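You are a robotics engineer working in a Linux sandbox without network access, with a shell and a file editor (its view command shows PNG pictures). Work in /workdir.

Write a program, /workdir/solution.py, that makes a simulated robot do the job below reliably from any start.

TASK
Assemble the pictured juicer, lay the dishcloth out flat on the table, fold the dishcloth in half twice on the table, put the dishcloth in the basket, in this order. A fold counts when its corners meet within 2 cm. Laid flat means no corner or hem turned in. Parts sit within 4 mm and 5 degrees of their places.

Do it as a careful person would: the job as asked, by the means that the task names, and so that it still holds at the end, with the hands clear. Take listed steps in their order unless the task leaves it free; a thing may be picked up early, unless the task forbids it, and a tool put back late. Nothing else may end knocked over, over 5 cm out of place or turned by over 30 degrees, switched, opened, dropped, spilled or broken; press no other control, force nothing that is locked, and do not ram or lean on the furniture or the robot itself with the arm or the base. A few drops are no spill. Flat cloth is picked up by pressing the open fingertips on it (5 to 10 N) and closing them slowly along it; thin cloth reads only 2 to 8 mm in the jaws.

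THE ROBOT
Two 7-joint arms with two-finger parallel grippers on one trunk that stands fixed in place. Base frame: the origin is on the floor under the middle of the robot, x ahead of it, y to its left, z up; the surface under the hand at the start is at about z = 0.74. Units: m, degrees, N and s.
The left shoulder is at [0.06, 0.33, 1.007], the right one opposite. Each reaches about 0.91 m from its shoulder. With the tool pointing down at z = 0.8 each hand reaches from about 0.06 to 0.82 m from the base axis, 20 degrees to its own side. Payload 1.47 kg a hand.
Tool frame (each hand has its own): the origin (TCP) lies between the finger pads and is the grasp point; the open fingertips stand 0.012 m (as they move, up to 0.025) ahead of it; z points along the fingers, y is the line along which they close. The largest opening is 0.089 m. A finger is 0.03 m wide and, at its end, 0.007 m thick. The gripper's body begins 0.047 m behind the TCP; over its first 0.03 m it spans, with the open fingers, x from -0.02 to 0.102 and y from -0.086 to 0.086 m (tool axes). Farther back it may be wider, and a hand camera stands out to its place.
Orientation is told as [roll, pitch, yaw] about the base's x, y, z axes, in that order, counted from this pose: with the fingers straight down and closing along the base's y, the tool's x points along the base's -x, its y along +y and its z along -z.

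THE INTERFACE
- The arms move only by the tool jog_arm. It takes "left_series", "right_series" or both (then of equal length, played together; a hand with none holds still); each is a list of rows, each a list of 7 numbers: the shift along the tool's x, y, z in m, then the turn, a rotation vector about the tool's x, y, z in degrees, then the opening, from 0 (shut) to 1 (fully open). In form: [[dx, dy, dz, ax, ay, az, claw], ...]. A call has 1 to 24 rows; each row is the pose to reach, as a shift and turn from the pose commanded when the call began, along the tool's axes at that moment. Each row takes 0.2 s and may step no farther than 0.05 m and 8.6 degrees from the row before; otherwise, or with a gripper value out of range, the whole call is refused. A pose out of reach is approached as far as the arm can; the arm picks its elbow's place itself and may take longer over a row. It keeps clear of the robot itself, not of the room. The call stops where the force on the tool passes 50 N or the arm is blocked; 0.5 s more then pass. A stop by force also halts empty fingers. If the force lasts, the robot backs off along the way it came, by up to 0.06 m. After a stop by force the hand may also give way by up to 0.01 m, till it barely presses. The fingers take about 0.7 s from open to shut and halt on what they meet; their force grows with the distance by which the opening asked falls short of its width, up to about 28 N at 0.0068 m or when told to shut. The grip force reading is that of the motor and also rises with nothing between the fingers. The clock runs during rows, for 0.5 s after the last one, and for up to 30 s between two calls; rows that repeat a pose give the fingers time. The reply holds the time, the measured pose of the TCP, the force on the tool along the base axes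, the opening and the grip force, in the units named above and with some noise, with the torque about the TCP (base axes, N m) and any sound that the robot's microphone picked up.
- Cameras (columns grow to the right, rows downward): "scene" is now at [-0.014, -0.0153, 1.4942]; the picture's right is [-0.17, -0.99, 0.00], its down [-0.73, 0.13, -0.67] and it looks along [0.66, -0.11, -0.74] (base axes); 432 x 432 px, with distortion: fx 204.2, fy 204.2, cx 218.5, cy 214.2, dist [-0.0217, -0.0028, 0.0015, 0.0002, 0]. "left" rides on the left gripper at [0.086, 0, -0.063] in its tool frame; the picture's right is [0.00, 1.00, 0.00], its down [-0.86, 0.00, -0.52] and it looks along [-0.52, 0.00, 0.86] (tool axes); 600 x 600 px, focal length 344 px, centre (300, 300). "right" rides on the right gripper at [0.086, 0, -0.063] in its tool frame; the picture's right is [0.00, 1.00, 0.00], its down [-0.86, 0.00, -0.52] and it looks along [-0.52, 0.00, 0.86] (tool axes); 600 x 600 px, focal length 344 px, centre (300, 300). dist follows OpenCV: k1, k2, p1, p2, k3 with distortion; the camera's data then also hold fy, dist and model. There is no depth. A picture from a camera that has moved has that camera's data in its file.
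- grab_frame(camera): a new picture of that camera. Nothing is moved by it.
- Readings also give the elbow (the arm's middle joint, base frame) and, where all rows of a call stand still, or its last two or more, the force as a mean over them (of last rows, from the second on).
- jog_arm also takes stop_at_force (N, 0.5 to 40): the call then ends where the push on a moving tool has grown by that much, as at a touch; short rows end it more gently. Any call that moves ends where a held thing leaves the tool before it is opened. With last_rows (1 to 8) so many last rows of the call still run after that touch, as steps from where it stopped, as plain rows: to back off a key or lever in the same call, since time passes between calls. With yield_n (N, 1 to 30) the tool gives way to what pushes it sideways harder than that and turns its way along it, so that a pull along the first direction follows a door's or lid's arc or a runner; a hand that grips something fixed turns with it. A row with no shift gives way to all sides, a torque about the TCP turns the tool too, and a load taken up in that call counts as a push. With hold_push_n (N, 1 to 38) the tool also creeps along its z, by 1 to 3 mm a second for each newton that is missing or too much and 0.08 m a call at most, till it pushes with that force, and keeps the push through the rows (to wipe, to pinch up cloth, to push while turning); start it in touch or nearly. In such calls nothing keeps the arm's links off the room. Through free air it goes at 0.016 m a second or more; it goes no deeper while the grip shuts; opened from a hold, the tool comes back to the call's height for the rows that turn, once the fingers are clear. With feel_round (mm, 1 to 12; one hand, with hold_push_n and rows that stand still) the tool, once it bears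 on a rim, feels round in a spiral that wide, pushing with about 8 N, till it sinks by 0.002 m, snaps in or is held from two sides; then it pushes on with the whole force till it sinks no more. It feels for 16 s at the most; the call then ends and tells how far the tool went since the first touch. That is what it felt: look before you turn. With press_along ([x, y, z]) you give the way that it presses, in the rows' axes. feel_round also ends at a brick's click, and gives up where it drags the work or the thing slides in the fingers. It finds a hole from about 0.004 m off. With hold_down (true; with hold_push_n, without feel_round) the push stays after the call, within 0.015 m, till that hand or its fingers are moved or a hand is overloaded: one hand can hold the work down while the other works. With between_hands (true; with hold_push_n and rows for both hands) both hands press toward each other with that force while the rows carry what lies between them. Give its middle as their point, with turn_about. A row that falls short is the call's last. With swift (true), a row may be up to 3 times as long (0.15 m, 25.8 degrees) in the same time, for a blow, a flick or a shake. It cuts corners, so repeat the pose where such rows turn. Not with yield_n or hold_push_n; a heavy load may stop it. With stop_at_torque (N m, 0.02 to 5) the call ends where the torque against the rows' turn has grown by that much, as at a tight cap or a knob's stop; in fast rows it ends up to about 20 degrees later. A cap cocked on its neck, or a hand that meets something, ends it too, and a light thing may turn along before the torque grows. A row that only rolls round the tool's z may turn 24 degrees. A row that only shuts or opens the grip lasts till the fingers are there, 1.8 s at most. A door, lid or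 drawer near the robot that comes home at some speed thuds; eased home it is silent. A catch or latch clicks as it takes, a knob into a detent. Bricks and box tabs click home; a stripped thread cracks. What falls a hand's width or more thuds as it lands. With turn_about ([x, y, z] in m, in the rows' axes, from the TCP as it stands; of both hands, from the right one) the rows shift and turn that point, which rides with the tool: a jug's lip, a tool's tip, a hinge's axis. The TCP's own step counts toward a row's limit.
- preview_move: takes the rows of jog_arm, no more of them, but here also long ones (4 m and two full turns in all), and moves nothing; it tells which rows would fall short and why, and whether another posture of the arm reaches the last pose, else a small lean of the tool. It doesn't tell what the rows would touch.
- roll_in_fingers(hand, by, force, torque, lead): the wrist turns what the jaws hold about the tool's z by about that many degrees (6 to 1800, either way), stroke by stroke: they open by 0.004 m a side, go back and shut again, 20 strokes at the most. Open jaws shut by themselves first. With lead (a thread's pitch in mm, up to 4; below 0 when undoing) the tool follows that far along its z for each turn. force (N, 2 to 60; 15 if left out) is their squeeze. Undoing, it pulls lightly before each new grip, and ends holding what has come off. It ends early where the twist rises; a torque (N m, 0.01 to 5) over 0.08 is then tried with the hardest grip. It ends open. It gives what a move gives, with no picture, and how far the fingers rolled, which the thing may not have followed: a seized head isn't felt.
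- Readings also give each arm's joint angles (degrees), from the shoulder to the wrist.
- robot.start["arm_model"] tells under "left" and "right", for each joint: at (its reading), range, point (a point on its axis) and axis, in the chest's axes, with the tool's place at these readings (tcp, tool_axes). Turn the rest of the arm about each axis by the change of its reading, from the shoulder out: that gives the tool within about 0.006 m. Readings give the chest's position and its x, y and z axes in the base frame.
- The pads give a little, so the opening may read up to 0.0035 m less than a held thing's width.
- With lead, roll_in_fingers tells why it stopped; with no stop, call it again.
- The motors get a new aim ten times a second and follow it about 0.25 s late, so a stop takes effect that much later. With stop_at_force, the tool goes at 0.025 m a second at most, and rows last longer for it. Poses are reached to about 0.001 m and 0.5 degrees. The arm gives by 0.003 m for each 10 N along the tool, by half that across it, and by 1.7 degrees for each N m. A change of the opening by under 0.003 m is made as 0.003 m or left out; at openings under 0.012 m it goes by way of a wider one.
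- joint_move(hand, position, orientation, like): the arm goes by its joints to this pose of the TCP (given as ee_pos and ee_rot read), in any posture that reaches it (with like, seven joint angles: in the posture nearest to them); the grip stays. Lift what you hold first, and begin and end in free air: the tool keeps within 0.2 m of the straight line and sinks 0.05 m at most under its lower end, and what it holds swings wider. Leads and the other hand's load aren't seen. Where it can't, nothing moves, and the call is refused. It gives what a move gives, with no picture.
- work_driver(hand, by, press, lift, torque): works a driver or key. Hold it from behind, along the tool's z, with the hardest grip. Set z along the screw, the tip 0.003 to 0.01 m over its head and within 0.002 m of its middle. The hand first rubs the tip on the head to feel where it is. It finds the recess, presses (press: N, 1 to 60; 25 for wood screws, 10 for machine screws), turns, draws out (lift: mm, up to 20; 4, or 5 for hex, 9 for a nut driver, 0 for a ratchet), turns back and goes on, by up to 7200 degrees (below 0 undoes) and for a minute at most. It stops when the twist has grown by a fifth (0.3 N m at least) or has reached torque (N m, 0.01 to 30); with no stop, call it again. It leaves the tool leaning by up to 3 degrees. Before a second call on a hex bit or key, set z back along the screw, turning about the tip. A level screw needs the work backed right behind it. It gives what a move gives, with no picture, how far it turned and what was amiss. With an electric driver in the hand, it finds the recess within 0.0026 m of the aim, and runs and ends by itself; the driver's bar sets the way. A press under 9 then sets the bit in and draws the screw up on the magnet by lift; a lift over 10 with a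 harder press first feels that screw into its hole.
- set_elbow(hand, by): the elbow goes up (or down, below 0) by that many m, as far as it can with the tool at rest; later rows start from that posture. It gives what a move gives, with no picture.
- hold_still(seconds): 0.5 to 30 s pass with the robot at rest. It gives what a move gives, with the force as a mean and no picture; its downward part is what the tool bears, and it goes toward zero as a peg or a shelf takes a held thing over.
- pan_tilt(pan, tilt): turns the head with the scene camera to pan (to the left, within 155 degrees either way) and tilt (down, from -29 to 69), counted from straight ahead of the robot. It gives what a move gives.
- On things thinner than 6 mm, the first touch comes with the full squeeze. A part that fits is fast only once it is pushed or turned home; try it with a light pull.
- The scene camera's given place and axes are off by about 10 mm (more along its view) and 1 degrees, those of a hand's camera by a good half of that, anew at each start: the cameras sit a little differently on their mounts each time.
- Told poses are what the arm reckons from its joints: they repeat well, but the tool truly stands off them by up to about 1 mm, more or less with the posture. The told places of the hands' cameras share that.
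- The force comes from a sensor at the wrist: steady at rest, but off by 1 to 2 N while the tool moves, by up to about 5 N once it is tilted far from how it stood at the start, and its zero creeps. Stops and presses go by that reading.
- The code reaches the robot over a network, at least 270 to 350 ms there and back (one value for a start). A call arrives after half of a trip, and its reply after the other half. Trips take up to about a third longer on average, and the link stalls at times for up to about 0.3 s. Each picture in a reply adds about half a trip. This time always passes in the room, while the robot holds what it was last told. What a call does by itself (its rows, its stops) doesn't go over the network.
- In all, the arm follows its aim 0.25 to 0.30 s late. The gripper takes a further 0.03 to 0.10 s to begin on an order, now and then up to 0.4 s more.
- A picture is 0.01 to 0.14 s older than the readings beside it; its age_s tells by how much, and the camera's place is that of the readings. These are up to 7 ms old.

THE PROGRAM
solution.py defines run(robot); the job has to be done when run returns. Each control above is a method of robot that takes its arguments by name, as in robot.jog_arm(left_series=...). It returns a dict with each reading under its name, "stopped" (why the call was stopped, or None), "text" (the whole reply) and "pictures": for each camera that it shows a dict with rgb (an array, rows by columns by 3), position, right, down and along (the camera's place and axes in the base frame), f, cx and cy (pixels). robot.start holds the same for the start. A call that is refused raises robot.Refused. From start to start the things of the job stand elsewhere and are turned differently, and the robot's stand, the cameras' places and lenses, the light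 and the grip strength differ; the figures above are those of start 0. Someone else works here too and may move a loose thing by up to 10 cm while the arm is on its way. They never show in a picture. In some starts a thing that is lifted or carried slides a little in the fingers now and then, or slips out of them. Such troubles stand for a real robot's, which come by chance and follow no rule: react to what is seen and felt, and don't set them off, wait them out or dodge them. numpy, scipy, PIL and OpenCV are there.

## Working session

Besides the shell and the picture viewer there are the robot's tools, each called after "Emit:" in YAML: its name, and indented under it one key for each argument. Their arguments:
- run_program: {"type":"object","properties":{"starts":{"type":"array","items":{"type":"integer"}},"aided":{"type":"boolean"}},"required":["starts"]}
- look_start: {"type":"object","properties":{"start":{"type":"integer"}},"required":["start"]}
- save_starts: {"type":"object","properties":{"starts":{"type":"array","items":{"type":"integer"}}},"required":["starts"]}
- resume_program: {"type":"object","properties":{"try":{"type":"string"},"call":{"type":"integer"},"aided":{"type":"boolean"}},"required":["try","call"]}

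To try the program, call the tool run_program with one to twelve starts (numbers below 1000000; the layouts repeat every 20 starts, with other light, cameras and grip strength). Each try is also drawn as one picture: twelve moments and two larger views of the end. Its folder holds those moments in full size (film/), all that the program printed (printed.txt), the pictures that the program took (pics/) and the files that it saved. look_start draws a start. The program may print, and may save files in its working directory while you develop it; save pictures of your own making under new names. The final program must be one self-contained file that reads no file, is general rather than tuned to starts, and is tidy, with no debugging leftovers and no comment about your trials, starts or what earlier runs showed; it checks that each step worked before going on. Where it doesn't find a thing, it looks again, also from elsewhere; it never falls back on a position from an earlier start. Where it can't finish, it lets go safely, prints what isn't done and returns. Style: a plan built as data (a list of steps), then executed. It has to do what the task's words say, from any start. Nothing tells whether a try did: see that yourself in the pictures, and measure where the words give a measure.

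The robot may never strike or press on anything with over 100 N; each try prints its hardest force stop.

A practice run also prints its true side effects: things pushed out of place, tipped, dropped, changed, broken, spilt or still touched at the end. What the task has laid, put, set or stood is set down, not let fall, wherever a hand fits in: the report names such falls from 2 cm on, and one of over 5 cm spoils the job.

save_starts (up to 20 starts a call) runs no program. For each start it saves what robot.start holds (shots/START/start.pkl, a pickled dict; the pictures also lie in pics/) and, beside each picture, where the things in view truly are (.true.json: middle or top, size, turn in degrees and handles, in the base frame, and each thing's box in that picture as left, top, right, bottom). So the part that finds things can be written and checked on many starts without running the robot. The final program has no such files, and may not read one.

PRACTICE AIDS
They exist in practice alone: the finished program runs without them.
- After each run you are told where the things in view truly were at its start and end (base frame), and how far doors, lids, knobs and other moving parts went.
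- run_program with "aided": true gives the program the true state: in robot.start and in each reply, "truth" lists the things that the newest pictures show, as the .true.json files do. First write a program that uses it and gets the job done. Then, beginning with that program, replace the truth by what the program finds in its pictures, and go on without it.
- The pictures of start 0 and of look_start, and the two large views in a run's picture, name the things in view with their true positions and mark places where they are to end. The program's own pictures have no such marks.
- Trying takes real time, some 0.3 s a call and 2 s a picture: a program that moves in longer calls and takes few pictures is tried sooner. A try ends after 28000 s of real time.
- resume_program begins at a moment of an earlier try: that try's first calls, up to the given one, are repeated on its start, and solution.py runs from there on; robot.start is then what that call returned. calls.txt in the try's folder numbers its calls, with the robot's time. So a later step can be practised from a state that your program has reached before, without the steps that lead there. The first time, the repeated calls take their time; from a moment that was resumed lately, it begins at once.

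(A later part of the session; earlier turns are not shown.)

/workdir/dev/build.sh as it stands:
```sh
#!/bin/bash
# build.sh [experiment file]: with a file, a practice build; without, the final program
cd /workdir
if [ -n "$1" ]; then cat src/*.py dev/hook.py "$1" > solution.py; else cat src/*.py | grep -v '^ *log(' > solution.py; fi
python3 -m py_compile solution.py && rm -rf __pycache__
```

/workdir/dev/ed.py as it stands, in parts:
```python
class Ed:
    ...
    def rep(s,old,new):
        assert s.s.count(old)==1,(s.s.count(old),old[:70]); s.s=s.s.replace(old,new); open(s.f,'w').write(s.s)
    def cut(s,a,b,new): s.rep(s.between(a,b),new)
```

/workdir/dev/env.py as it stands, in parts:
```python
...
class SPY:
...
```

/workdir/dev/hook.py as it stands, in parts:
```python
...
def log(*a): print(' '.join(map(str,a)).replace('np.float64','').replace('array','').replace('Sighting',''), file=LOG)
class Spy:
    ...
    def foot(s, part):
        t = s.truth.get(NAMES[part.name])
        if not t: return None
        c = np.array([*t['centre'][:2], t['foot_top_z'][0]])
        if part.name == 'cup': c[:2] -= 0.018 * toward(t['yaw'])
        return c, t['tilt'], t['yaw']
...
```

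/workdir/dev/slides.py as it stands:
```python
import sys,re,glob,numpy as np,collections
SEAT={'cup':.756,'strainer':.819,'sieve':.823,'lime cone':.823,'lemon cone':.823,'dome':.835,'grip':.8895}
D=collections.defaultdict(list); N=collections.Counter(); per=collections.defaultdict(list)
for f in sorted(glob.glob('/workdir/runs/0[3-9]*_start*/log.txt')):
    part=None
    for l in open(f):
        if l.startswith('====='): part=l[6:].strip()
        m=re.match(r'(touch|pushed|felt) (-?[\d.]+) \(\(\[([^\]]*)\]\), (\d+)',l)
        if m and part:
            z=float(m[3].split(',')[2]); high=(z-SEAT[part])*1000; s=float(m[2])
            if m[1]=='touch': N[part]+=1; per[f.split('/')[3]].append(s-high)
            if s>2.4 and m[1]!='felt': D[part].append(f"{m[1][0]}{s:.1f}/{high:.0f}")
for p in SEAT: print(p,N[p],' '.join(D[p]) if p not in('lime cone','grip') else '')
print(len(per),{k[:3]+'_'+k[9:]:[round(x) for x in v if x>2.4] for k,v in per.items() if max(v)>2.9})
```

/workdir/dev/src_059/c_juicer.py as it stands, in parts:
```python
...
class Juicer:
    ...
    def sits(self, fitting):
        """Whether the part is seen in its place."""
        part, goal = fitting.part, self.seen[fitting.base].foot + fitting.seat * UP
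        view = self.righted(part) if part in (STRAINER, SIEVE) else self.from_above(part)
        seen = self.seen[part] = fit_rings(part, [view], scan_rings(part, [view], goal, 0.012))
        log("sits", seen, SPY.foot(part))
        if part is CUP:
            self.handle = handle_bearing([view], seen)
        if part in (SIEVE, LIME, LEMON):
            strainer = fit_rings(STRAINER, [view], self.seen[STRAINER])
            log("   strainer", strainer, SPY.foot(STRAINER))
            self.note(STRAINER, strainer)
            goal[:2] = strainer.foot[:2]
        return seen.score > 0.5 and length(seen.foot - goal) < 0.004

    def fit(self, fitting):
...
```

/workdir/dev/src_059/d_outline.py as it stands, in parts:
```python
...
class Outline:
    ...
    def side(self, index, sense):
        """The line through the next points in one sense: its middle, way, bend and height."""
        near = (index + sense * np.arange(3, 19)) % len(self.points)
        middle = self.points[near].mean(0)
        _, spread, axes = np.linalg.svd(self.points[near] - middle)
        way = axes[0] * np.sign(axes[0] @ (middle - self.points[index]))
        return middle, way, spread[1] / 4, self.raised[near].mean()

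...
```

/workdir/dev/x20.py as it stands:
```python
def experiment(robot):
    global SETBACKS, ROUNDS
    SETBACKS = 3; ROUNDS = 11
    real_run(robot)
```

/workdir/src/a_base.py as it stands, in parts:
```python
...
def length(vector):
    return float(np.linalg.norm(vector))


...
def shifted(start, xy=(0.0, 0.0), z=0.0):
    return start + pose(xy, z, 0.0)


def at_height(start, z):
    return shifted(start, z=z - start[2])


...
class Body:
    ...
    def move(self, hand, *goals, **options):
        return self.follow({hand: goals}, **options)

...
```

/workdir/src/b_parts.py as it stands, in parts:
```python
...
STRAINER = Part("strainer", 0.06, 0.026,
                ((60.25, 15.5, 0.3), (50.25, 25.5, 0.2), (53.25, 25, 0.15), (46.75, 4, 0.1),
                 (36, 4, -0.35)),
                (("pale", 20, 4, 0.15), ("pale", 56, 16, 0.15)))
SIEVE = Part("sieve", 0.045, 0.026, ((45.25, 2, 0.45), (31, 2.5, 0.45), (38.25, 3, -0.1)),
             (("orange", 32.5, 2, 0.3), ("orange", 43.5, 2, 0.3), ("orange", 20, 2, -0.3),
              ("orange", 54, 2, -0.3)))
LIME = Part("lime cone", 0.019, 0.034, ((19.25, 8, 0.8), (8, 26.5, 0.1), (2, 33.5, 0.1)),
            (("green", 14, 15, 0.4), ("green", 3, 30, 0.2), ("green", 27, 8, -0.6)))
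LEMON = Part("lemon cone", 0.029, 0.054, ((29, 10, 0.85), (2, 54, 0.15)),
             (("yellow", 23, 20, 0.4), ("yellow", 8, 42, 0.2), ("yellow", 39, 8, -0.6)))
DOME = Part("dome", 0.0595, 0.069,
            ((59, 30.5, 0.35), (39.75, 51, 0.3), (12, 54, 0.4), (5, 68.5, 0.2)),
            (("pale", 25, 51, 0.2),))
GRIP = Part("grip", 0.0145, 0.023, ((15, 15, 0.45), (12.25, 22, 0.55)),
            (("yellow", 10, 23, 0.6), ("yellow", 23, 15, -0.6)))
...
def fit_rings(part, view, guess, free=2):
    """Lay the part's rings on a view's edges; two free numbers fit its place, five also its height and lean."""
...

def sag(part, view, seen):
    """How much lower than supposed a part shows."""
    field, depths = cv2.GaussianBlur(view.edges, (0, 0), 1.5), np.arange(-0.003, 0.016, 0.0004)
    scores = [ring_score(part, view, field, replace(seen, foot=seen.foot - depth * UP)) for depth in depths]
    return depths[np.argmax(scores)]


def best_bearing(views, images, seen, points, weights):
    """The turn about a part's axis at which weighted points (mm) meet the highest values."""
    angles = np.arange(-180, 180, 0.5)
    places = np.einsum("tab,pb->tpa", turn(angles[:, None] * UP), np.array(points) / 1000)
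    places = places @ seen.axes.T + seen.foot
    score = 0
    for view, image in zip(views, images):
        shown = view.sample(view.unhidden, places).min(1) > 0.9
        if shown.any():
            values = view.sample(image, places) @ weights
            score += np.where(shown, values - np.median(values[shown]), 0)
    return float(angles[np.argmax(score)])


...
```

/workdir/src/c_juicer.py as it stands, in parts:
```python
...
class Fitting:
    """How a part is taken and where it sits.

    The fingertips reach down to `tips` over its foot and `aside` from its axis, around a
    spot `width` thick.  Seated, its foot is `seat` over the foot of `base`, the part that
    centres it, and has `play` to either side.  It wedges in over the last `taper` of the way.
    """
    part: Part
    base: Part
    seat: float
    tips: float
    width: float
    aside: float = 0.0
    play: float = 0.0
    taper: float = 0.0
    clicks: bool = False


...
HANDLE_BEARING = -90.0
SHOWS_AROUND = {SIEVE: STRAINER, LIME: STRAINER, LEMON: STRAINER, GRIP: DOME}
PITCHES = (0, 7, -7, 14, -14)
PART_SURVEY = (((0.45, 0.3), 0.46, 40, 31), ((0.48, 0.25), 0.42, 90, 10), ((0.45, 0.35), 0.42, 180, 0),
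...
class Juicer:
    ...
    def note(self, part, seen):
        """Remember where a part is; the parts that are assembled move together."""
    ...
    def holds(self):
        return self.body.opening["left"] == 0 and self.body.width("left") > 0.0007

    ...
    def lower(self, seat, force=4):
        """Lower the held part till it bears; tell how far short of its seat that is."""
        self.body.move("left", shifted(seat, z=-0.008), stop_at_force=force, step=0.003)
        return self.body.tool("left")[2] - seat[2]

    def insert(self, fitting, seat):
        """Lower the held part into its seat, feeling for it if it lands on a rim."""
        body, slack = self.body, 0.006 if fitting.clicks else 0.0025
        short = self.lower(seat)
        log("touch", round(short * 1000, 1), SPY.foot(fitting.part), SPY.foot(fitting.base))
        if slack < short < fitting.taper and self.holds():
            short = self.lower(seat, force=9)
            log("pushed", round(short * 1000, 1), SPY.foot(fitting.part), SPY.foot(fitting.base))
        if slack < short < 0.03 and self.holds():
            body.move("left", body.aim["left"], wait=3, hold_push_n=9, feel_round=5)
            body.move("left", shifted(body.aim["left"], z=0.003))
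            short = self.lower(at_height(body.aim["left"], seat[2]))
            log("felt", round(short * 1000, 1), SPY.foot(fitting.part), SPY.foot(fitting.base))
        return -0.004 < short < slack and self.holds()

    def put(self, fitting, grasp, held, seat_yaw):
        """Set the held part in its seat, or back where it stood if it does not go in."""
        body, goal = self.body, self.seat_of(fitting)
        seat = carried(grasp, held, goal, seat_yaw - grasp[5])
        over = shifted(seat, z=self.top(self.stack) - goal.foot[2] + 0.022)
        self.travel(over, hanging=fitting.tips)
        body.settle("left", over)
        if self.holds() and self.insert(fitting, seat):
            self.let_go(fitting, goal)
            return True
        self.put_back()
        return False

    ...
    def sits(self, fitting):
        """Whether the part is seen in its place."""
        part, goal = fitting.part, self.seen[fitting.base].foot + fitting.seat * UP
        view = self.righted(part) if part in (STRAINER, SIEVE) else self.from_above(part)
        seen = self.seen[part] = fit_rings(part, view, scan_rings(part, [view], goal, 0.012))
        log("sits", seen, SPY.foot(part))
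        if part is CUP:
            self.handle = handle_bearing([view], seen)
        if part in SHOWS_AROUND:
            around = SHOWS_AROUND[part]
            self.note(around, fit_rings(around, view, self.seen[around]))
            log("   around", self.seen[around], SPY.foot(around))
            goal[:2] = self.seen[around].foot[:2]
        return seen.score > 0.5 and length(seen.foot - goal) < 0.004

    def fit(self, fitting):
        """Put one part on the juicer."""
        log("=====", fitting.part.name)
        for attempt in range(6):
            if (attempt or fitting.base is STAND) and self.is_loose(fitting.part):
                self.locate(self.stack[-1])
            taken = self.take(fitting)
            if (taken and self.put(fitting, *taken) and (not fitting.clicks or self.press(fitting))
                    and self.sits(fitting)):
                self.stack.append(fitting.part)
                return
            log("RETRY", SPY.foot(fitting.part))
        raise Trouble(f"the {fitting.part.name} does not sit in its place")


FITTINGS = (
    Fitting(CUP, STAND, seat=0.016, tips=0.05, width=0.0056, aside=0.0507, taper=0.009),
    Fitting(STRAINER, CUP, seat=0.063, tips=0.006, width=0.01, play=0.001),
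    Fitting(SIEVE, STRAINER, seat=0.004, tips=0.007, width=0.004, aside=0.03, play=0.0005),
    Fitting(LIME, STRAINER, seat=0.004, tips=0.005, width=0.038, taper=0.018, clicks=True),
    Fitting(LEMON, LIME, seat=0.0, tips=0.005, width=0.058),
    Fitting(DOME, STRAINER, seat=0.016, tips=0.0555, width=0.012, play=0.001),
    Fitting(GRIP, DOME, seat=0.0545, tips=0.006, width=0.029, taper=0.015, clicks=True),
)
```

```bash
cd /workdir; cat src/d_outline.py
```

```text
# ---------------------------------------------------------------- finding the cloth and the basket

CLOTH_SIZE = np.array([0.396, 0.294])
BASKET_SIZE = np.array([0.264, 0.214])
BASKET_FLOOR = TABLE + 0.005
BASKET_RIM = TABLE + 0.04
SPACING = 0.002


@dataclass(frozen=True)
class Corner:
    """A vertex of an outline, the ways that its sides run, and how true a corner it looks.

    With a sense, it is a plain spot of a hem, and its ways lead along the hem and into the cloth.
    """
    place: np.ndarray
    onward: np.ndarray
    backward: np.ndarray
    quality: float
    sense: int = 0


@dataclass(frozen=True)
class Hem:
    """Spots of one hem for the two hands; of what is not between them, `share` lies beyond the left one."""
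    left: Corner
    right: Corner
    share: float
    long: bool


def flawless(*flaws):
    return 1 / (1 + sum(flaw ** 2 for flaw in flaws))


class Outline:
    """The cloth's outline on the table, counter-clockwise, as all the views agree on it."""

    def __init__(self, views, centre, half=0.42, step=0.001, z=TABLE + 0.002):
        grid = Map(centre, half, step)
        reds = np.array([grid.of(view, view.colours["red"], z) for view in views])
        shown = np.array([grid.of(view, view.unhidden, z) for view in views]) > 0.9
        anywhere = (reds * shown).max(0)
        everywhere = np.where(shown, reds, 1).min(0) * shown.any(0)
        mask = (cv2.GaussianBlur(everywhere, (0, 0), 1.0) > 0.5).astype(np.uint8)
        contours = cv2.findContours(mask, cv2.RETR_EXTERNAL, cv2.CHAIN_APPROX_NONE)[0]
        contour = max(contours, key=cv2.contourArea, default=np.zeros((1, 1, 2), np.int32))
        self.openness = cv2.contourArea(contour) * step ** 2 / CLOTH_SIZE.prod()
        if self.openness < 0.025:
            raise Trouble("the dishcloth is not to be seen")
        cells = contour[:, 0, ::-1]
        self.whole = bool(cv2.erode(shown.any(0).astype(np.uint8), np.ones((7, 7)))[tuple(cells.T)].all())
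        parallax = cv2.distanceTransform((anywhere > 0.5).astype(np.uint8), cv2.DIST_L2, 3)
        points = np.c_[grid.origin + step * cells, step * parallax[tuple(cells.T)]]
        points = gaussian_filter1d(points, 1.5, axis=0, mode="wrap")
        run = np.r_[0, np.cumsum(np.linalg.norm(np.diff(points[:, :2], axis=0), axis=1))]
        even = np.column_stack([np.interp(np.arange(0, run[-1], SPACING), run, column) for column in points.T])
        self.points, self.raised = even[:, :2], even[:, 2]
        (x, y), _, angle = cv2.minAreaRect(self.points.astype(np.float32))
        self.centre, self.askew = np.array([x, y]), wrap(angle, 90)

    def index_of(self, place):
        return int(np.argmin(np.linalg.norm(self.points - place, axis=1)))

    def side(self, index, sense):
        """The line through the next points in one sense: its middle, way, bend and height."""
        near = (index + sense * np.arange(3, 19)) % len(self.points)
        middle = self.points[near].mean(0)
        _, spread, axes = np.linalg.svd(self.points[near] - middle)
        way = axes[0] * np.sign(axes[0] @ (middle - self.points[index]))
        return middle, way, spread[1] / 4, self.raised[near].mean()

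    def corner(self, index):
        """Fit a corner to the outline on both sides of one of its points."""
        (first, second), (onward, backward), bends, heights = zip(self.side(index, 1), self.side(index, -1))
        skew = wrap(bearing(backward) - bearing(onward) - 90)
        place = first + onward * np.linalg.lstsq(np.c_[onward, -backward], second - first)[0][0]
        blunt = np.linalg.norm(self.points - place, axis=1).min()
        return Corner(place if blunt < 0.005 else self.points[index], onward, backward,
                      flawless(skew / 20, sum(bends) / 0.002, blunt / 0.006, sum(heights) / 0.014))

    def hem_spot(self, index, sense):
        _, way, bend, height = self.side(index, sense)
        return Corner(self.points[index], way, sense * across(way), flawless(bend / 0.001, height / 0.004), sense)

    def hem_from(self, corner, sense):
        """Spots along the outline from a corner, as far as it keeps its direction."""
        start, last = self.index_of(corner.place), corner.onward if sense > 0 else corner.backward
        for count in range(20, int(CLOTH_SIZE[0] / SPACING), 5):
            spot = self.hem_spot((start + sense * count) % len(self.points), -sense)
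            if -spot.onward @ last < 0.95 or -spot.onward @ unit(spot.place - corner.place) < 0.85:
                return
            last = -spot.onward
            yield spot

    def far_hem(self, inset):
        """Spots of the far long hem, clear of its corners and of a flap at the left; None unless it lies open."""
        right, left = (corner.place for corner in self.quad[2:])
        lack = max(CLOTH_SIZE[0] - length(left - right), 0)
        if self.openness < 0.72 or lack > 0.038:
            return None
        along, aside = unit(left - right), max(inset, lack)
        return Hem(self.hem_spot(self.index_of(left - aside * along), -1),
                   self.hem_spot(self.index_of(right + inset * along), 1),
                   (aside + lack) / (aside + lack + inset), long=True)

    def hem_between(self, *spots):
        """The hem that two spots share; the rest of it lies beyond the one that is less of a corner."""
        left, right = sorted(spots, key=lambda spot: spot.place @ toward(-45))
        along, ends = unit(right.place - left.place), [(spot.quality * (not spot.sense)) ** 2 for spot in (left, right)]
        oblong = np.ptp(self.points @ along) > np.ptp(self.points @ across(along)) + 0.03
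        long = oblong if self.openness > 0.6 else bearing(along) < -70
        return Hem(left, right, ends[1] / sum(ends), long)

    def likely_hems(self):
        """Stretches of the outline that may be hems, each with its merit."""
        for first, second in itertools.permutations(self.corners, 2):
            way = unit(second.place - first.place)
            bulge = ((first.place - self.points) @ across(way)).max()
            facing = ramp(min(first.onward @ way, -second.backward @ way), 0.3, 0.8)
            yield self.hem_between(first, second), facing * ramp(bulge, 0.07, 0.02)
        for corner, sense in itertools.product(self.corners, (1, -1)):
            for spot in self.hem_from(corner, sense):
                yield self.hem_between(corner, spot), 0.35 * ramp(length(spot.place - corner.place), 0.05, 0.3)

    def same_as(self, corner):
        """This outline's corner or spot that matches one seen before, else that one itself."""
        if corner.sense:
            seen = self.hem_spot(self.index_of(corner.place), corner.sense)
        else:
            seen = min(self.corners, key=lambda each: length(each.place - corner.place))
        return seen if length(seen.place - corner.place) < 0.06 and seen.onward @ corner.onward > 0.6 else corner

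    def shows_in(self, view):
        """Whether the cloth still lies as it did."""
        normals = np.gradient(self.points, axis=0)[:, ::-1] * (-1, 1) / SPACING
        rings = np.array([np.c_[self.points + aside * normals, np.full(len(normals), TABLE + 0.002)]
                          for aside in (0.007, -0.014)])
        shown = view.sample(view.unhidden, rings).min(0) > 0.9
        inside, outside = view.sample(view.colours["red"], rings)[:, shown] > 0.5
        log("shows", shown.sum(), (inside & ~outside).mean())
        return (inside & ~outside).sum() >= 0.75 * shown.sum()

    @cached_property
    def corners(self):
        """The chief vertices of the outline's hull, counter-clockwise."""
        hull = sorted(cv2.convexHull(self.points.astype(np.float32), returnPoints=False).ravel())
        while len(hull) > 3:
            here = self.points[hull]
            before, after = np.roll(here, 1, 0) - here, np.roll(here, -1, 0) - here
            heights = (abs(before[:, 0] * after[:, 1] - before[:, 1] * after[:, 0])
                       / np.linalg.norm(after - before, axis=1))
            if heights.min() > 0.012:
                break
            del hull[np.argmin(heights)]
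        return [max((self.corner((index + shift) % len(self.points)) for shift in range(-8, 9, 2)),
                    key=lambda corner: corner.quality) for index in hull]

    @cached_property
    def quad(self):
        """The corners at the near left, the near right, the far right and the far left."""
        return [max(self.corners, key=lambda corner: corner.place @ toward(self.askew + angle))
                for angle in (135, 225, 315, 45)]

    @cached_property
    def frame(self):
        """Where the lines through its four sides meet, in the order of the quad."""
        corners, lines = [corner.place for corner in self.quad], []
        for start, end in zip(corners, corners[1:] + corners[:1]):
            side = end - start
            along, aside = ((self.points - start) @ np.c_[side, across(side)] / (side @ side + 1e-9)).T
            near = (abs(along - 0.5) < 0.42) & (abs(aside) * length(side) < 0.025)
            if near.sum() < 10 or length(side) < 0.08:
                raise Trouble("the dishcloth has lost its shape")
            slope, offset = np.polyfit(along[near], aside[near], 1)
            lines.append(np.cross(np.r_[start + offset * across(side), 1],
                                  np.r_[end + (offset + slope) * across(side), 1]))
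        meets = np.cross(np.roll(lines, 1, 0), lines)
        return meets[:, :2] / meets[:, 2:]

    @cached_property
    def sides(self):
        return np.roll(self.frame, -1, 0) - self.frame

    @cached_property
    def cuts(self):
        """How far each corner of the frame lies from the outline."""
        return np.linalg.norm(self.points - self.frame[:, None], axis=2).min(1)

    def curls(self):
        """The corners of the frame that it falls short of, their ways outward and what they lack."""
        return [(corner, unit(unit(self.sides[count - 1]) - unit(self.sides[count])), cut)
                for count, (corner, cut) in enumerate(zip(self.frame, self.cuts)) if cut > 0.007]

    def ends(self, way):
        """The middles of two opposite sides, the second of them this way."""
        middles = (self.frame + np.roll(self.frame, 1, 0)) / 2
        ahead = int(np.argmax((middles - self.centre) @ way / np.linalg.norm(middles - self.centre, axis=1)))
        return middles[ahead - 2], middles[ahead]

    def fills(self, size, under, over, stray):
        """Whether its frame has this size along y and x, give or take, and it strays no farther from that."""
        with suppress(Trouble):
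            excess = np.linalg.norm(self.sides, axis=1).reshape(2, 2) - size
            depths = np.min([(self.points - corner) @ across(unit(side))
                             for corner, side in zip(self.frame, self.sides)], 0)
            log("frame", excess.ravel(), self.cuts, abs(depths).max().round(4))
            return (-np.array(under) < excess).all() and (excess < over).all() and max(*self.cuts, *abs(depths)) < stray
        return False


@dataclass(frozen=True)
class Basket:
    centre: np.ndarray
    yaw: float

    def front(self):
        """The least x of its rim."""
        return self.centre[0] - (BASKET_SIZE / 2 - 0.02) @ abs(toward(self.yaw)) - 0.02

    def near_rim(self, aside):
        """A spot of the rim's near side, this far from its middle."""
        return self.centre + aside * toward(self.yaw) - (BASKET_SIZE[1] / 2 - 0.004) * toward(self.yaw + 90)

    def distance(self, xy):
        """How far points lie outside the rim; below zero, inside it."""
        local = (xy - self.centre) @ np.column_stack([toward(self.yaw), toward(self.yaw + 90)])
        beyond = abs(local) - BASKET_SIZE / 2 + 0.02
        return np.linalg.norm(np.maximum(beyond, 0), axis=-1) + np.minimum(beyond.max(-1), 0) - 0.02


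def blend(grid, views, images, z):
    """The mean of what the views show on a grid."""
    shown = [grid.of(view, view.unhidden, z) > 0.99 for view in views]
    shown = [cv2.erode(each.astype(np.float32), np.ones((5, 5)))[..., None] for each in shown]
    return sum(each * np.atleast_3d(image) for each, image in zip(shown, images)) / (sum(shown) + 0.3)


def find_basket(views, centre, half, step=0.003):
    """The basket, by the edges of its rim and its golden colour."""
    grid, patch = Map(centre, np.add(half, 0.18), step), Map((0, 0), 0.18, step)
    edges = blend(grid, views, [edge_field(grid.of(view, view.light, BASKET_RIM), 0.04) for view in views],
                  BASKET_RIM)
    wicker = blend(grid, views, [grid.of(view, view.colours["wicker"], BASKET_RIM) for view in views],
                   BASKET_RIM)[..., 0]
    found = []
    for yaw in range(-180, 0, 3):
        distance = Basket(np.zeros(2), yaw).distance(patch.xy).astype(np.float32)
        angle = 2 * np.arctan2(*np.gradient(distance))
        rim, inside, around = (zone.astype(np.float32) / zone.sum() for zone in (
            abs(distance + 0.004) < 0.006, abs(distance + 0.02) < 0.015, abs(distance - 0.025) < 0.01))
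        score = (cv2.filter2D(edges[..., 0], -1, rim * np.cos(angle))
                 + cv2.filter2D(edges[..., 1], -1, rim * np.sin(angle))
                 + cv2.filter2D(wicker, -1, 0.5 * (inside - around)))
        found.append((float(score.max()), Basket(grid.peak(score), yaw)))
    score, basket = max(found, key=lambda each: each[0])
    log("basket", score, basket)
    if score < 0.3:
        raise Trouble("the basket is not to be seen")
    return basket


def table_corner(views):
    """The table's near edge and its right end: where along x and along y the bright top begins."""
    def brink(grid, axis):
        steps = [np.gradient(grid.of(view, view.light[..., 0].copy(), TABLE), axis=axis) for view in views]
        profile = np.clip(blend(grid, views, steps, TABLE), -0.3, 0.3).sum((1 - axis, 2))
        return float(grid.origin[axis] + grid.step * np.argmax(profile))

    edge = brink(Map((0.3, -0.25), (0.18, 0.3), 0.002), 0)
    return edge, brink(Map((edge + 0.09, -0.7), (0.06, 0.15), 0.002), 1)
```

```bash
cd /workdir; python3 dev/slides.py; python3 dev/f3.py 60
```

```text
cup 65 t7.8/6 t8.3/6 t8.1/5 t12.4/0 t8.4/8 t3.7/-1 p2.6/0 t6.8/6 t8.3/5 t7.4/6 t6.9/7 t4.3/0 p4.3/0 t4.7/0 p2.8/0 t6.3/0 p6.0/0 t2.6/0 p2.6/0 t7.9/6 t3.7/0 p2.9/0 t8.2/4 t5.9/0 p5.2/0 t4.6/-1 p3.0/0
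strainer 59 t6.2/0 t3.8/0 t8.9/0
sieve 56 t4.7/4 t3.7/3
lime cone 71 
lemon cone 59 t9.9/10 t8.3/0 t3.3/0 t5.1/0 t10.8/11 t4.7/0 t9.8/9 t7.3/0 t15.9/9
dome 54 t6.3/0 t3.4/0
grip 72 
56 {'055_87': [3], '055_96': [3, 3], '056_108': [12], '056_115': [5], '059_135': [8], '059_136': [3, 3, 5], '060_146': [4], '060_147': [5, 6, 3], '060_150': [6, 5], '060_151': [6], '060_152': [4, 3, 2], '060_155': [4, 4, 4], '061_108': [7], '061_135': [6, 6, 3, 9], '061_150': [7]}
140 F2 [197 -4] [189 0] [-192 1] [-195 3] D393 z[-10 -6 10 13] | sc [2 0] [-2 -2] [0 -1] [-1 2] D11 | pitch 0 1 | IN [2 -2] [-2 4] [3 -1] [-3 -1] D14 z[18 17 5 8]
143 F2 [194 -3] [197 -3] [-197 -1] [-195 5] D394 z[-6 -3 5 6] | sc [3 1] [-5 0] [-1 -4] [3 3] D9 | pitch 0 1 | IN [-1 2] [-6 2] [5 -2] [1 -3] D12 z[7 4 1 2]
145 F2 [196 -9] [197 -2] [-194 4] [-198 6] D394 z[-11 -4 1 2] | sc [5 1] [-2 1] [1 -3] [-2 0] D8 | pitch 0 1 | IN [1 0] [-2 2] [4 -1] [-2 -1] D8 z[8 4 1 2]
146 F2 [198 -1] [-196 3] [-195 5] [194 -6] D394 z[-4 1 4 17] | sc [0 1] [1 -1] [2 1] [-4 -1] D9 | pitch 0 1 | IN [0 -5] [4 1] [1 2] [-4 1] D8 z[3 1 3 4]
147 F2 [199 -4] [193 -1] [-196 3] [-194 2] D395 z[-4 -2 1 7] | sc [-2 0] [0 2] [0 0] [1 -1] D4 | pitch 0 1 | IN [-8 -7] [-9 -5] [24 17] [-7 -5] D41 z[10 10 1 7]
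150 F2 [191 0] [198 0] [-198 4] [-190 -4] D396 z[-11 -5 1 17] | sc [8 4] [-7 0] [-2 -3] [2 -1] D16 | pitch 0 1 | IN [3 1] [-7 4] [6 -5] [-1 -1] D16 z[9 5 3 6]
152 F2 [199 -5] [196 -3] [-196 3] [-199 3] D398 z[-6 -4 1 3] | sc [1 1] [-2 0] [2 0] [-1 0] D5 | pitch 0 1 | IN [-1 -3] [-3 1] [4 1] [-1 0] D8 z[5 4 1 3]
154 F2 [194 -3] [196 -2] [-197 2] [-192 4] D393 z[-8 -7 1 3] | sc [5 2] [-3 1] [-2 -2] [1 0] D9 | pitch 0 1 | IN [1 2] [-3 1] [4 -5] [-1 2] D9 z[6 2 1 1]
155 F2 [198 -8] [193 -6] [-196 5] [-194 9] D394 z[-8 -4 1 2] | sc [3 2] [2 1] [-3 -2] [-1 0] D16 | pitch 0 1 | IN [0 -8] [0 -2] [2 5] [-1 4] D19 z[15 12 1 3]
157 F2 [190 -3] [196 0] [-196 -1] [-189 3] D392 z[-12 0 1 2] | sc [13 6] [-7 -4] [-6 -3] [0 1] D25 | pitch 0 1 | IN [16 -15] [-8 4] [-2 2] [-6 9] D35 z[11 2 1 1]
158 F2 [198 -3] [194 -2] [-194 3] [-197 2] D395 z[-12 -7 1 5] | sc [2 2] [-1 0] [0 0] [-2 -1] D6 | pitch 0 1 | IN [0 -3] [-2 2] [4 0] [-2 2] D7 z[5 4 1 2]
```

```bash
cd /workdir; cat > /tmp/e1.py <<'EOF'
exec(open('/workdir/dev/ed.py').read())
e=Ed('src/b_parts.py')
e.cut('def sag(part','def best_bearing','')
e=Ed('src/c_juicer.py')
e.rep('''    centres it, and has `play` to either side.  It wedges in over the last `taper` of the way.
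    """''','''    centres it, and has `play` to either side.  If it bears within `taper` of its seat, it has
    wedged; if more than `slack` short of it, it stands on a rim.
    """''')
e.rep('''    taper: float = 0.0
''','''    taper: tuple = (0.0, 0.0)
    slack: float = 0.007
''')
e.rep('SHOWS_AROUND = {SIEVE: STRAINER, LIME: STRAINER, LEMON: STRAINER, GRIP: DOME}\n','LONGEST_SLIDE = 0.014\n')
e.cut('    def insert(self','    def put(self','''    def insert(self, fitting, seat):
        """Lower the held part into its seat, feeling for it if it lands on a rim.

        A part that has slid in the fingers is home before the hand is.
        """
        body, short = self.body, self.lower(seat)
        log("touch", round(short * 1000, 1), SPY.foot(fitting.part), SPY.foot(fitting.base))
        if fitting.taper[0] < short < fitting.taper[1] and self.holds():
            short = self.lower(seat, force=9)
            log("pushed", round(short * 1000, 1), SPY.foot(fitting.part), SPY.foot(fitting.base))
        if fitting.slack < short < 0.03 and self.holds():
            body.move("left", body.aim["left"], wait=3, hold_push_n=9, feel_round=5)
            body.move("left", shifted(body.aim["left"], z=0.003))
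            short = self.lower(at_height(body.aim["left"], seat[2]))
            log("felt", round(short * 1000, 1), SPY.foot(fitting.part), SPY.foot(fitting.base))
        return -0.004 < short < (fitting.slack if fitting.clicks else LONGEST_SLIDE) and self.holds()

''')
e.cut('        if part in SHOWS_AROUND:','    def fit(self','''        if part in (SIEVE, LIME, LEMON):
            self.note(STRAINER, fit_rings(STRAINER, view, self.seen[STRAINER]))
            log("   around", self.seen[STRAINER], SPY.foot(STRAINER))
            goal[:2] = self.seen[STRAINER].foot[:2]
        return seen.score > 0.5 and length(seen.foot - goal) < (0.008 if part is GRIP else 0.004)

''')
e.rep('aside=0.0507, taper=0.009)','aside=0.0507, taper=(0.0025, 0.014))')
e.rep('aside=0.03, play=0.0005)','aside=0.03, play=0.0005, slack=0.0025)')
e.rep('width=0.038, taper=0.018, clicks=True)','width=0.038, taper=(0.006, 0.018), slack=0.006, clicks=True)')
e.rep('width=0.029, taper=0.015, clicks=True)','width=0.029, taper=(0.006, 0.015), slack=0.006, clicks=True)')
EOF
python3 /tmp/e1.py; dev/build.sh dev/x20.py; grep -n "sag\b" src/*.py; python3 dev/looks.py 60 157 147 150 155 -3
```

```text
(no output)
```

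View /workdir/v/m.png

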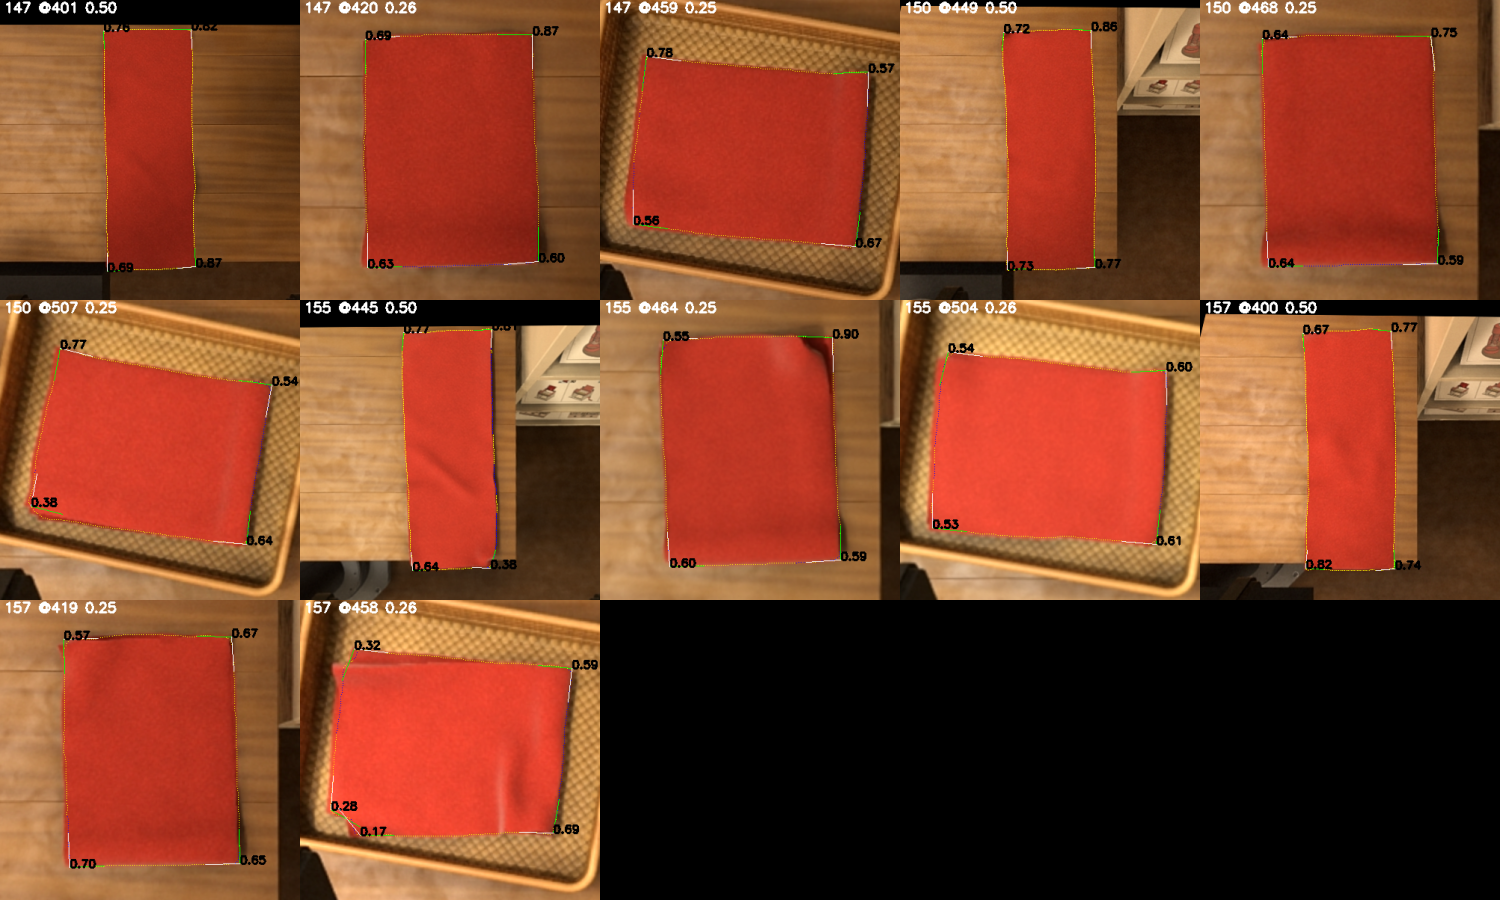

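```bash
cd /workdir; for s in 157 147; do echo == $s; awk '/STEP fold the dishcloth once/{p=1} p' runs/060_start$s/log.txt | grep -E "^(STEP|ridge|released|slid|scooped|over|laid|jut|aside|basket way|frame|look)" | sed -E "s/\('OUT area.*\('CLOTH'/(CLOTH/" | cut -c1-220; done
```

```text
== 157
STEP fold the dishcloth once
ridge ('CLOTH', [[0.288, -0.048, 0.754], [0.278, -0.44, 0.755], [0.264, -0.445, 0.759], [0.286, -0.054, 0.753]], 0.1, 0.903)
ridge ('CLOTH', [[0.31, -0.052, 0.741], [0.303, -0.437, 0.741], [0.304, -0.439, 0.751], [0.304, -0.059, 0.743]], 0.46, 0.769)
released ('CLOTH', [[0.311, -0.052, 0.741], [0.303, -0.437, 0.741], [0.304, -0.439, 0.751], [0.305, -0.058, 0.743]], 0.51, 0.751)
look (CLOTH, [[0.311, -0.052, 0.741], [0.303, -0.437, 0.741], [0.304, -0.439, 0.751], [0.305, -0.058, 0.743]], 0.51, 0.751))
frame [-0.0085  0.0019  0.0036 -0.0003] [0.0021 0.0011 0.0077 0.009 ] 0.0067
STEP turn the dishcloth to the table's edge
slid ('CLOTH', [[0.452, -0.304, 0.741], [0.224, -0.474, 0.728], [0.216, -0.47, 0.74], [0.444, -0.307, 0.742]], 0.43, 0.774)
look (CLOTH, [[0.452, -0.304, 0.741], [0.224, -0.474, 0.728], [0.216, -0.47, 0.74], [0.444, -0.307, 0.742]], 0.43, 0.774))
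slid ('CLOTH', [[0.618, -0.468, 0.741], [0.23, -0.47, 0.738], [0.229, -0.472, 0.75], [0.612, -0.464, 0.743]], 0.51, 0.75)
look (CLOTH, [[0.618, -0.468, 0.741], [0.23, -0.47, 0.738], [0.229, -0.472, 0.75], [0.612, -0.464, 0.743]], 0.51, 0.75))
look (CLOTH, [[0.618, -0.468, 0.741], [0.23, -0.47, 0.738], [0.229, -0.472, 0.75], [0.612, -0.464, 0.743]], 0.51, 0.75))
frame [-0.0025  0.0047 -0.0004 -0.0024] [0.0011 0.005  0.0073 0.0015] 0.0048
STEP fold the dishcloth again
jut [ 0.6206 -0.542 ] [ 0.2235 -0.5456] [ 0.234  -0.5455] [ 0.234  -0.5455]
slid ('CLOTH', [[0.607, -0.471, 0.741], [0.221, -0.473, 0.728], [0.215, -0.47, 0.74], [0.6, -0.467, 0.742]], 0.51, 0.748)
scooped 0.0036 ('CLOTH', [[0.605, -0.471, 0.741], [0.213, -0.475, 0.734], [0.212, -0.47, 0.748], [0.598, -0.467, 0.742]], 0.5, 0.757)
over ('CLOTH', [[0.604, -0.471, 0.741], [0.586, -0.478, 0.768], [0.607, -0.474, 0.75], [0.598, -0.467, 0.742]], 0.26, 0.772)
released ('CLOTH', [[0.604, -0.471, 0.741], [0.598, -0.468, 0.756], [0.607, -0.473, 0.742], [0.599, -0.467, 0.742]], 0.26, 0.757)
look (CLOTH, [[0.604, -0.471, 0.741], [0.598, -0.468, 0.756], [0.607, -0.473, 0.742], [0.599, -0.467, 0.742]], 0.26, 0.757))
frame [0.0027 0.0017 0.0006 0.0016] [0.0022 0.0035 0.0048 0.0055] 0.0034
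STEP put the dishcloth in the basket
jut [ 0.6076 -0.5404] [ 0.4081 -0.546 ] [ 0.234  -0.5509] [ 0.234  -0.5509]
slid ('CLOTH', [[0.406, -0.479, 0.741], [0.399, -0.475, 0.757], [0.409, -0.48, 0.742], [0.4, -0.475, 0.742]], 0.26, 0.757)
aside 0.022 (4, 22)
scooped 0.0072 ('CLOTH', [[0.403, -0.477, 0.741], [0.384, -0.468, 0.754], [0.404, -0.478, 0.742], [0.397, -0.473, 0.742]], 0.26, 0.768)
basket way 0 1
over ('CLOTH', [[0.699, -0.106, 0.791], [0.669, -0.069, 0.829], [0.702, -0.097, 0.792], [0.703, -0.104, 0.794]], 0.08, 0.998)
laid ('CLOTH', [[0.677, -0.139, 0.746], [0.659, -0.156, 0.756], [0.68, -0.133, 0.747], [0.685, -0.135, 0.746]], 0.24, 0.792)
released ('CLOTH', [[0.677, -0.139, 0.746], [0.659, -0.156, 0.756], [0.68, -0.133, 0.747], [0.685, -0.135, 0.746]], 0.27, 0.775)
look (CLOTH, [[0.677, -0.139, 0.746], [0.659, -0.156, 0.756], [0.68, -0.133, 0.747], [0.685, -0.135, 0.746]], 0.27, 0.775))
frame [ 0.0032 -0.001   0.0001  0.0135] [0.0187 0.0036 0.0028 0.0092] 0.0147
STEP slide the basket back
STEP take the hands clear
== 147
STEP fold the dishcloth once
ridge ('CLOTH', [[0.245, -0.169, 0.761], [0.274, -0.558, 0.756], [0.282, -0.562, 0.755], [0.272, -0.177, 0.76]], 0.11, 0.906)
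ridge ('CLOTH', [[0.283, -0.172, 0.746], [0.3, -0.552, 0.746], [0.303, -0.558, 0.745], [0.284, -0.171, 0.741]], 0.47, 0.771)
released ('CLOTH', [[0.283, -0.172, 0.746], [0.3, -0.552, 0.746], [0.303, -0.558, 0.745], [0.284, -0.171, 0.741]], 0.52, 0.749)
look (CLOTH, [[0.283, -0.172, 0.746], [0.3, -0.552, 0.746], [0.303, -0.558, 0.745], [0.284, -0.171, 0.741]], 0.52, 0.749))
frame [-0.0044  0.0016  0.0016  0.001 ] [0.0037 0.0011 0.0058 0.0048] 0.0045
STEP turn the dishcloth to the table's edge
slid ('CLOTH', [[0.459, -0.337, 0.747], [0.173, -0.474, 0.746], [0.167, -0.476, 0.744], [0.459, -0.336, 0.741]], 0.47, 0.778)
look (CLOTH, [[0.459, -0.337, 0.747], [0.173, -0.474, 0.746], [0.167, -0.476, 0.744], [0.459, -0.336, 0.741]], 0.47, 0.778))
slid ('CLOTH', [[0.566, -0.466, 0.747], [0.178, -0.471, 0.745], [0.172, -0.473, 0.744], [0.567, -0.465, 0.741]], 0.5, 0.75)
look (CLOTH, [[0.566, -0.466, 0.747], [0.178, -0.471, 0.745], [0.172, -0.473, 0.744], [0.567, -0.465, 0.741]], 0.5, 0.75))
frame [-0.0032  0.0002 -0.001   0.0047] [0.0019 0.0017 0.0034 0.003 ] 0.003
STEP fold the dishcloth again
jut [ 0.5722 -0.5374] [ 0.1739 -0.544 ] [ 0.186  -0.5438] [ 0.186  -0.5438]
slid ('CLOTH', [[0.553, -0.467, 0.747], [0.166, -0.47, 0.738], [0.16, -0.473, 0.736], [0.555, -0.466, 0.741]], 0.5, 0.749)
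scooped 0.0035 ('CLOTH', [[0.55, -0.467, 0.747], [0.16, -0.472, 0.751], [0.156, -0.474, 0.748], [0.551, -0.465, 0.741]], 0.5, 0.761)
over ('CLOTH', [[0.55, -0.466, 0.748], [0.553, -0.467, 0.763], [0.549, -0.478, 0.776], [0.551, -0.465, 0.741]], 0.25, 0.777)
released ('CLOTH', [[0.55, -0.466, 0.743], [0.558, -0.464, 0.745], [0.56, -0.466, 0.745], [0.551, -0.465, 0.741]], 0.26, 0.759)
look (CLOTH, [[0.55, -0.466, 0.743], [0.558, -0.464, 0.745], [0.56, -0.466, 0.745], [0.551, -0.465, 0.741]], 0.26, 0.759))
frame [ 0.0046  0.0016 -0.0016  0.0039] [0.0031 0.0039 0.0012 0.0043] 0.003
STEP put the dishcloth in the basket
jut [ 0.5645 -0.5363] [ 0.3638 -0.5409] [ 0.186  -0.5449] [ 0.186  -0.5449]
slid ('CLOTH', [[0.346, -0.471, 0.743], [0.354, -0.47, 0.745], [0.356, -0.471, 0.745], [0.347, -0.47, 0.741]], 0.27, 0.753)
aside 0.022 (4, 22)
scooped 0.0062 ('CLOTH', [[0.344, -0.471, 0.743], [0.345, -0.468, 0.744], [0.347, -0.47, 0.745], [0.345, -0.47, 0.741]], 0.26, 0.762)
basket way 0 1
over ('CLOTH', [[0.692, -0.26, 0.8], [0.695, -0.248, 0.799], [0.689, -0.247, 0.804], [0.698, -0.272, 0.799]], 0.07, 0.994)
laid ('CLOTH', [[0.674, -0.308, 0.752], [0.674, -0.306, 0.755], [0.672, -0.307, 0.755], [0.702, -0.334, 0.746]], 0.23, 0.791)
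released ('CLOTH', [[0.674, -0.308, 0.752], [0.674, -0.306, 0.755], [0.672, -0.307, 0.755], [0.702, -0.334, 0.746]], 0.26, 0.762)
look (CLOTH, [[0.674, -0.308, 0.752], [0.674, -0.306, 0.755], [0.672, -0.307, 0.755], [0.702, -0.334, 0.746]], 0.26, 0.762))
frame [ 0.0007  0.0006 -0.002  -0.0014] [0.0056 0.0037 0.0014 0.0019] 0.0032
STEP slide the basket back
STEP take the hands clear
```

```bash
cd /workdir; for r in 55 56 57 58 59; do echo run $r; python3 dev/f3.py $r | sed -E 's/F2 [^|]*\|//'; done; cat dev/x18.py; cat dev/res.sh; cat dev/x3.py; ls runs | tail -30 | tr '\n' ' '
```

```text
run 55
81  pitch 12 1 | sc [-1 -2] [-3 -1] [2 2] [3 1] D7 | pitch 6 1 | IN [2 2] [-3 -1] [-1 2] [1 -3] D7 z[2 6 4 7]
82  pitch 0 1 | sc [1 0] [-1 1] [1 0] [-1 -1] D5 | pitch 0 1 | IN [0 9] [-3 3] [-1 -1] [5 -11] D21 z[1 2 3 3]
88  sc [180 -10] [-191 8] [199 -4] [-190 8] D390
91  pitch 0 1 | sc [1 -1] [-3 0] [-1 0] [1 1] D7 | pitch 0 1 | IN [3 5] [-4 4] [-3 0] [4 -9] D15 z[1 4 6 7]
93  pitch 0 1 | sc [-1 -1] [4 0] [-6 -1] [1 2] D10 | pitch 0 1 | IN [3 0] [0 3] [-4 0] [1 -4] D9 z[3 6 9 8]
94  pitch 24 1 | sc [-2 -2] [3 2] [-6 -1] [5 0] D13 | pitch 21 1 | IN [15 6] [-5 2] [-9 -3] [-1 -5] D26 z[3 1 1 6]
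96  pitch 18 1 | sc [0 0] [0 2] [-4 -2] [4 -1] D14 | pitch 6 1 | IN [1 2] [-4 2] [-3 1] [6 -5] D15 z[1 3 6 11]
run 56
100  sc [4 -2] [-8 -1] [3 -2] [2 4] D13 | pitch 0 1 | IN [5 0] [-7 1] [6 -2] [-4 1] D14 z[9 4 1 1]
102  sc [2 -3] [-1 -1] [-1 1] [1 3] D6 | pitch 0 1 | IN [2 -8] [-1 1] [1 4] [-2 3] D12 z[5 5 1 3]
105  sc [1 -1] [-2 -1] [0 1] [-1 1] D5 | pitch 0 1 | IN [1 -8] [-2 1] [2 3] [-1 4] D13 z[7 5 1 3]
107  sc [2 1] [-2 1] [2 -2] [-1 1] D6 | pitch 0 1 | IN [2 -14] [-3 3] [3 5] [-2 6] D20 z[2 4 1 3]
109  sc [3 0] [-2 1] [-1 -1] [-2 0] D6 | pitch 0 1 | IN [-1 -14] [-2 5] [3 5] [0 5] D19 z[4 4 1 3]
111  sc [1 0] [-2 0] [1 0] [1 1] D5 | pitch 0 1 | IN [3 -12] [-2 1] [0 8] [-2 4] D21 z[4 4 1 3]
112 F2 [172 1] [182 2] [-180 -4] [-176 0] D365 z[-45 -42 1 7]
114 F2 [192 0] [-194 -3] [198 3] [-194 1] D392 z[-14 3 4 5]
119  sc [3 1] [-1 -1] [-5 0] [3 1] D10 | pitch 0 1 | IN [0 3] [4 -5] [-4 4] [0 -1] D12 z[9 1 4 3]
run 57
run 58
run 59
121  sc [2 0] [-1 0] [-1 -1] [0 1] D6 | pitch 0 1 | IN [3 -5] [-2 2] [2 2] [-3 2] D10 z[7 5 1 3]
123  sc [3 4] [-2 3] [2 3] [-2 -10] D16 | pitch 0 1 | IN [2 -6] [-3 0] [1 2] [0 5] D14 z[10 3 1 2]
124  sc [-2 -3] [-1 2] [3 1] [1 2] D8 | pitch 0 1 | IN [-2 -2] [-2 -1] [6 1] [-2 1] D9 z[6 4 1 3]
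132  sc [2 0] [-1 -3] [-3 0] [2 4] D8 | pitch 0 1 | IN [3 4] [-3 6] [-2 0] [2 -10] D17 z[1 2 3 3]
133  sc [4 1] [-5 0] [-2 -1] [3 1] D10 | pitch 0 1 | IN [2 -1] [-5 0] [3 -2] [0 3] D9 z[10 6 4 4]
134  sc [2 1] [1 0] [0 -2] [-2 0] D10 | pitch 0 1 | IN [-3 -11] [-2 1] [5 3] [0 8] D20 z[7 8 1 3]
136  sc [2 2] [-1 4] [4 3] [-5 -9] D16 | pitch 0 1 | IN [-2 -7] [-3 -4] [7 2] [-2 9] D18 z[11 4 1 4]
137  sc [1 -4] [-2 1] [1 -1] [0 5] D10 | pitch 0 1 | IN [1 -8] [-2 -5] [3 8] [-3 5] D17 z[5 3 1 3]
138  sc [3 2] [-1 0] [-1 -1] [0 -1] D10 | pitch 0 1 | IN [1 -5] [-3 2] [3 0] [0 3] D8 z[7 6 1 4]
def experiment(robot):
    global STOW_LEANS
    b, J, C = restored(robot)
    def mid(tag): SPY.grab_frame(camera='right'); log('mid', tag, SPY.cloth())
    laying, way = C.basket_way(0.021)
    start, rise = C.tips("right"), laying[0][2] - TABLE
    lifting = [pose(start[:2] + (back, 0), start[2] + up, start[5], start[3:5] * (1 - up / rise)) for back, up in laying_curve(rise, 0.13)[::-1]]
    C.carry({"right": lifting}, step=0.02, wait=3); mid('lifted')
    for top, bottom, pitch in VARIANTS:
        STOW_LEANS = (bottom, top)
        laying, way = C.basket_way(0.021)
        laying = [each + np.r_[0, 0, 0, pitch * across(way), 0] for each in laying]
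        plain = laying[0].copy(); plain[3:5] = 0
        C.carry({"right": [plain]}, step=0.02, wait=4); mid('plain')
        C.carry({"right": laying[:1]}, step=0.02, wait=3); mid(f'over {top} {bottom} {pitch}')
        C.carry({"right": laying[1:]}, step=0.03, wait=1); mid('laid')
        C.carry({"right": laying[::-1]}, step=0.03)
VARIANTS = [(15, 4, 0), (0, 0, 0), (30, 4, 0), (30, 4, 8), (30, 4, -8), (15, 15, 0), (45, 10, 0)]
#!/bin/bash
# res.sh EXPERIMENT RUN START CALL: practice build that begins from the saved state after that call (log numbering); prints the call to resume from
cd /workdir; dev/build.sh $1 && python3 - $2 $3 $4 <<'PY' >> solution.py
import sys,pickle,zlib,base64,re
d=f'runs/{int(sys.argv[1]):03d}_start{sys.argv[2]}'; S=pickle.load(open(d+'/states.pkl','rb')); n=int(sys.argv[3])
ref=sum(1 for l in open(d+'/log.txt') if (m:=re.match(r'  #(\d+) \S+ REFUSED',l)) and int(m[1])<=n)
print('STATE =',base64.b64encode(zlib.compress(pickle.dumps((n-ref,S[n])))))
print(d,'call',n-ref,file=sys.stderr)
PY
def experiment(robot):
    global SETBACKS
    SETBACKS = 1; SNAP.append('right')
    b = Body(robot); J = real_juicer(robot, b); C = Cloth(b, J)
    shake = C.shake_out; rounds = []
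    def limited(*a):
        rounds.append(1)
        if len(rounds) > 6: raise RuntimeError('rounds')
        shake(*a)
    C.shake_out = limited
    print(execute(make_plan(b, J, C)[9:], (Trouble, robot.Refused)), len(rounds))
059_start124 059_start126 059_start130 059_start132 059_start133 059_start134 059_start135 059_start136 059_start137 059_start138 060_start140 060_start143 060_start145 060_start146 060_start147 060_start150 060_start151 060_start152 060_start154 060_start155 060_start157 060_start158 061_start108 061_start135 061_start136 061_start147 061_start150 061_start151 061_start152 061_start155 
```

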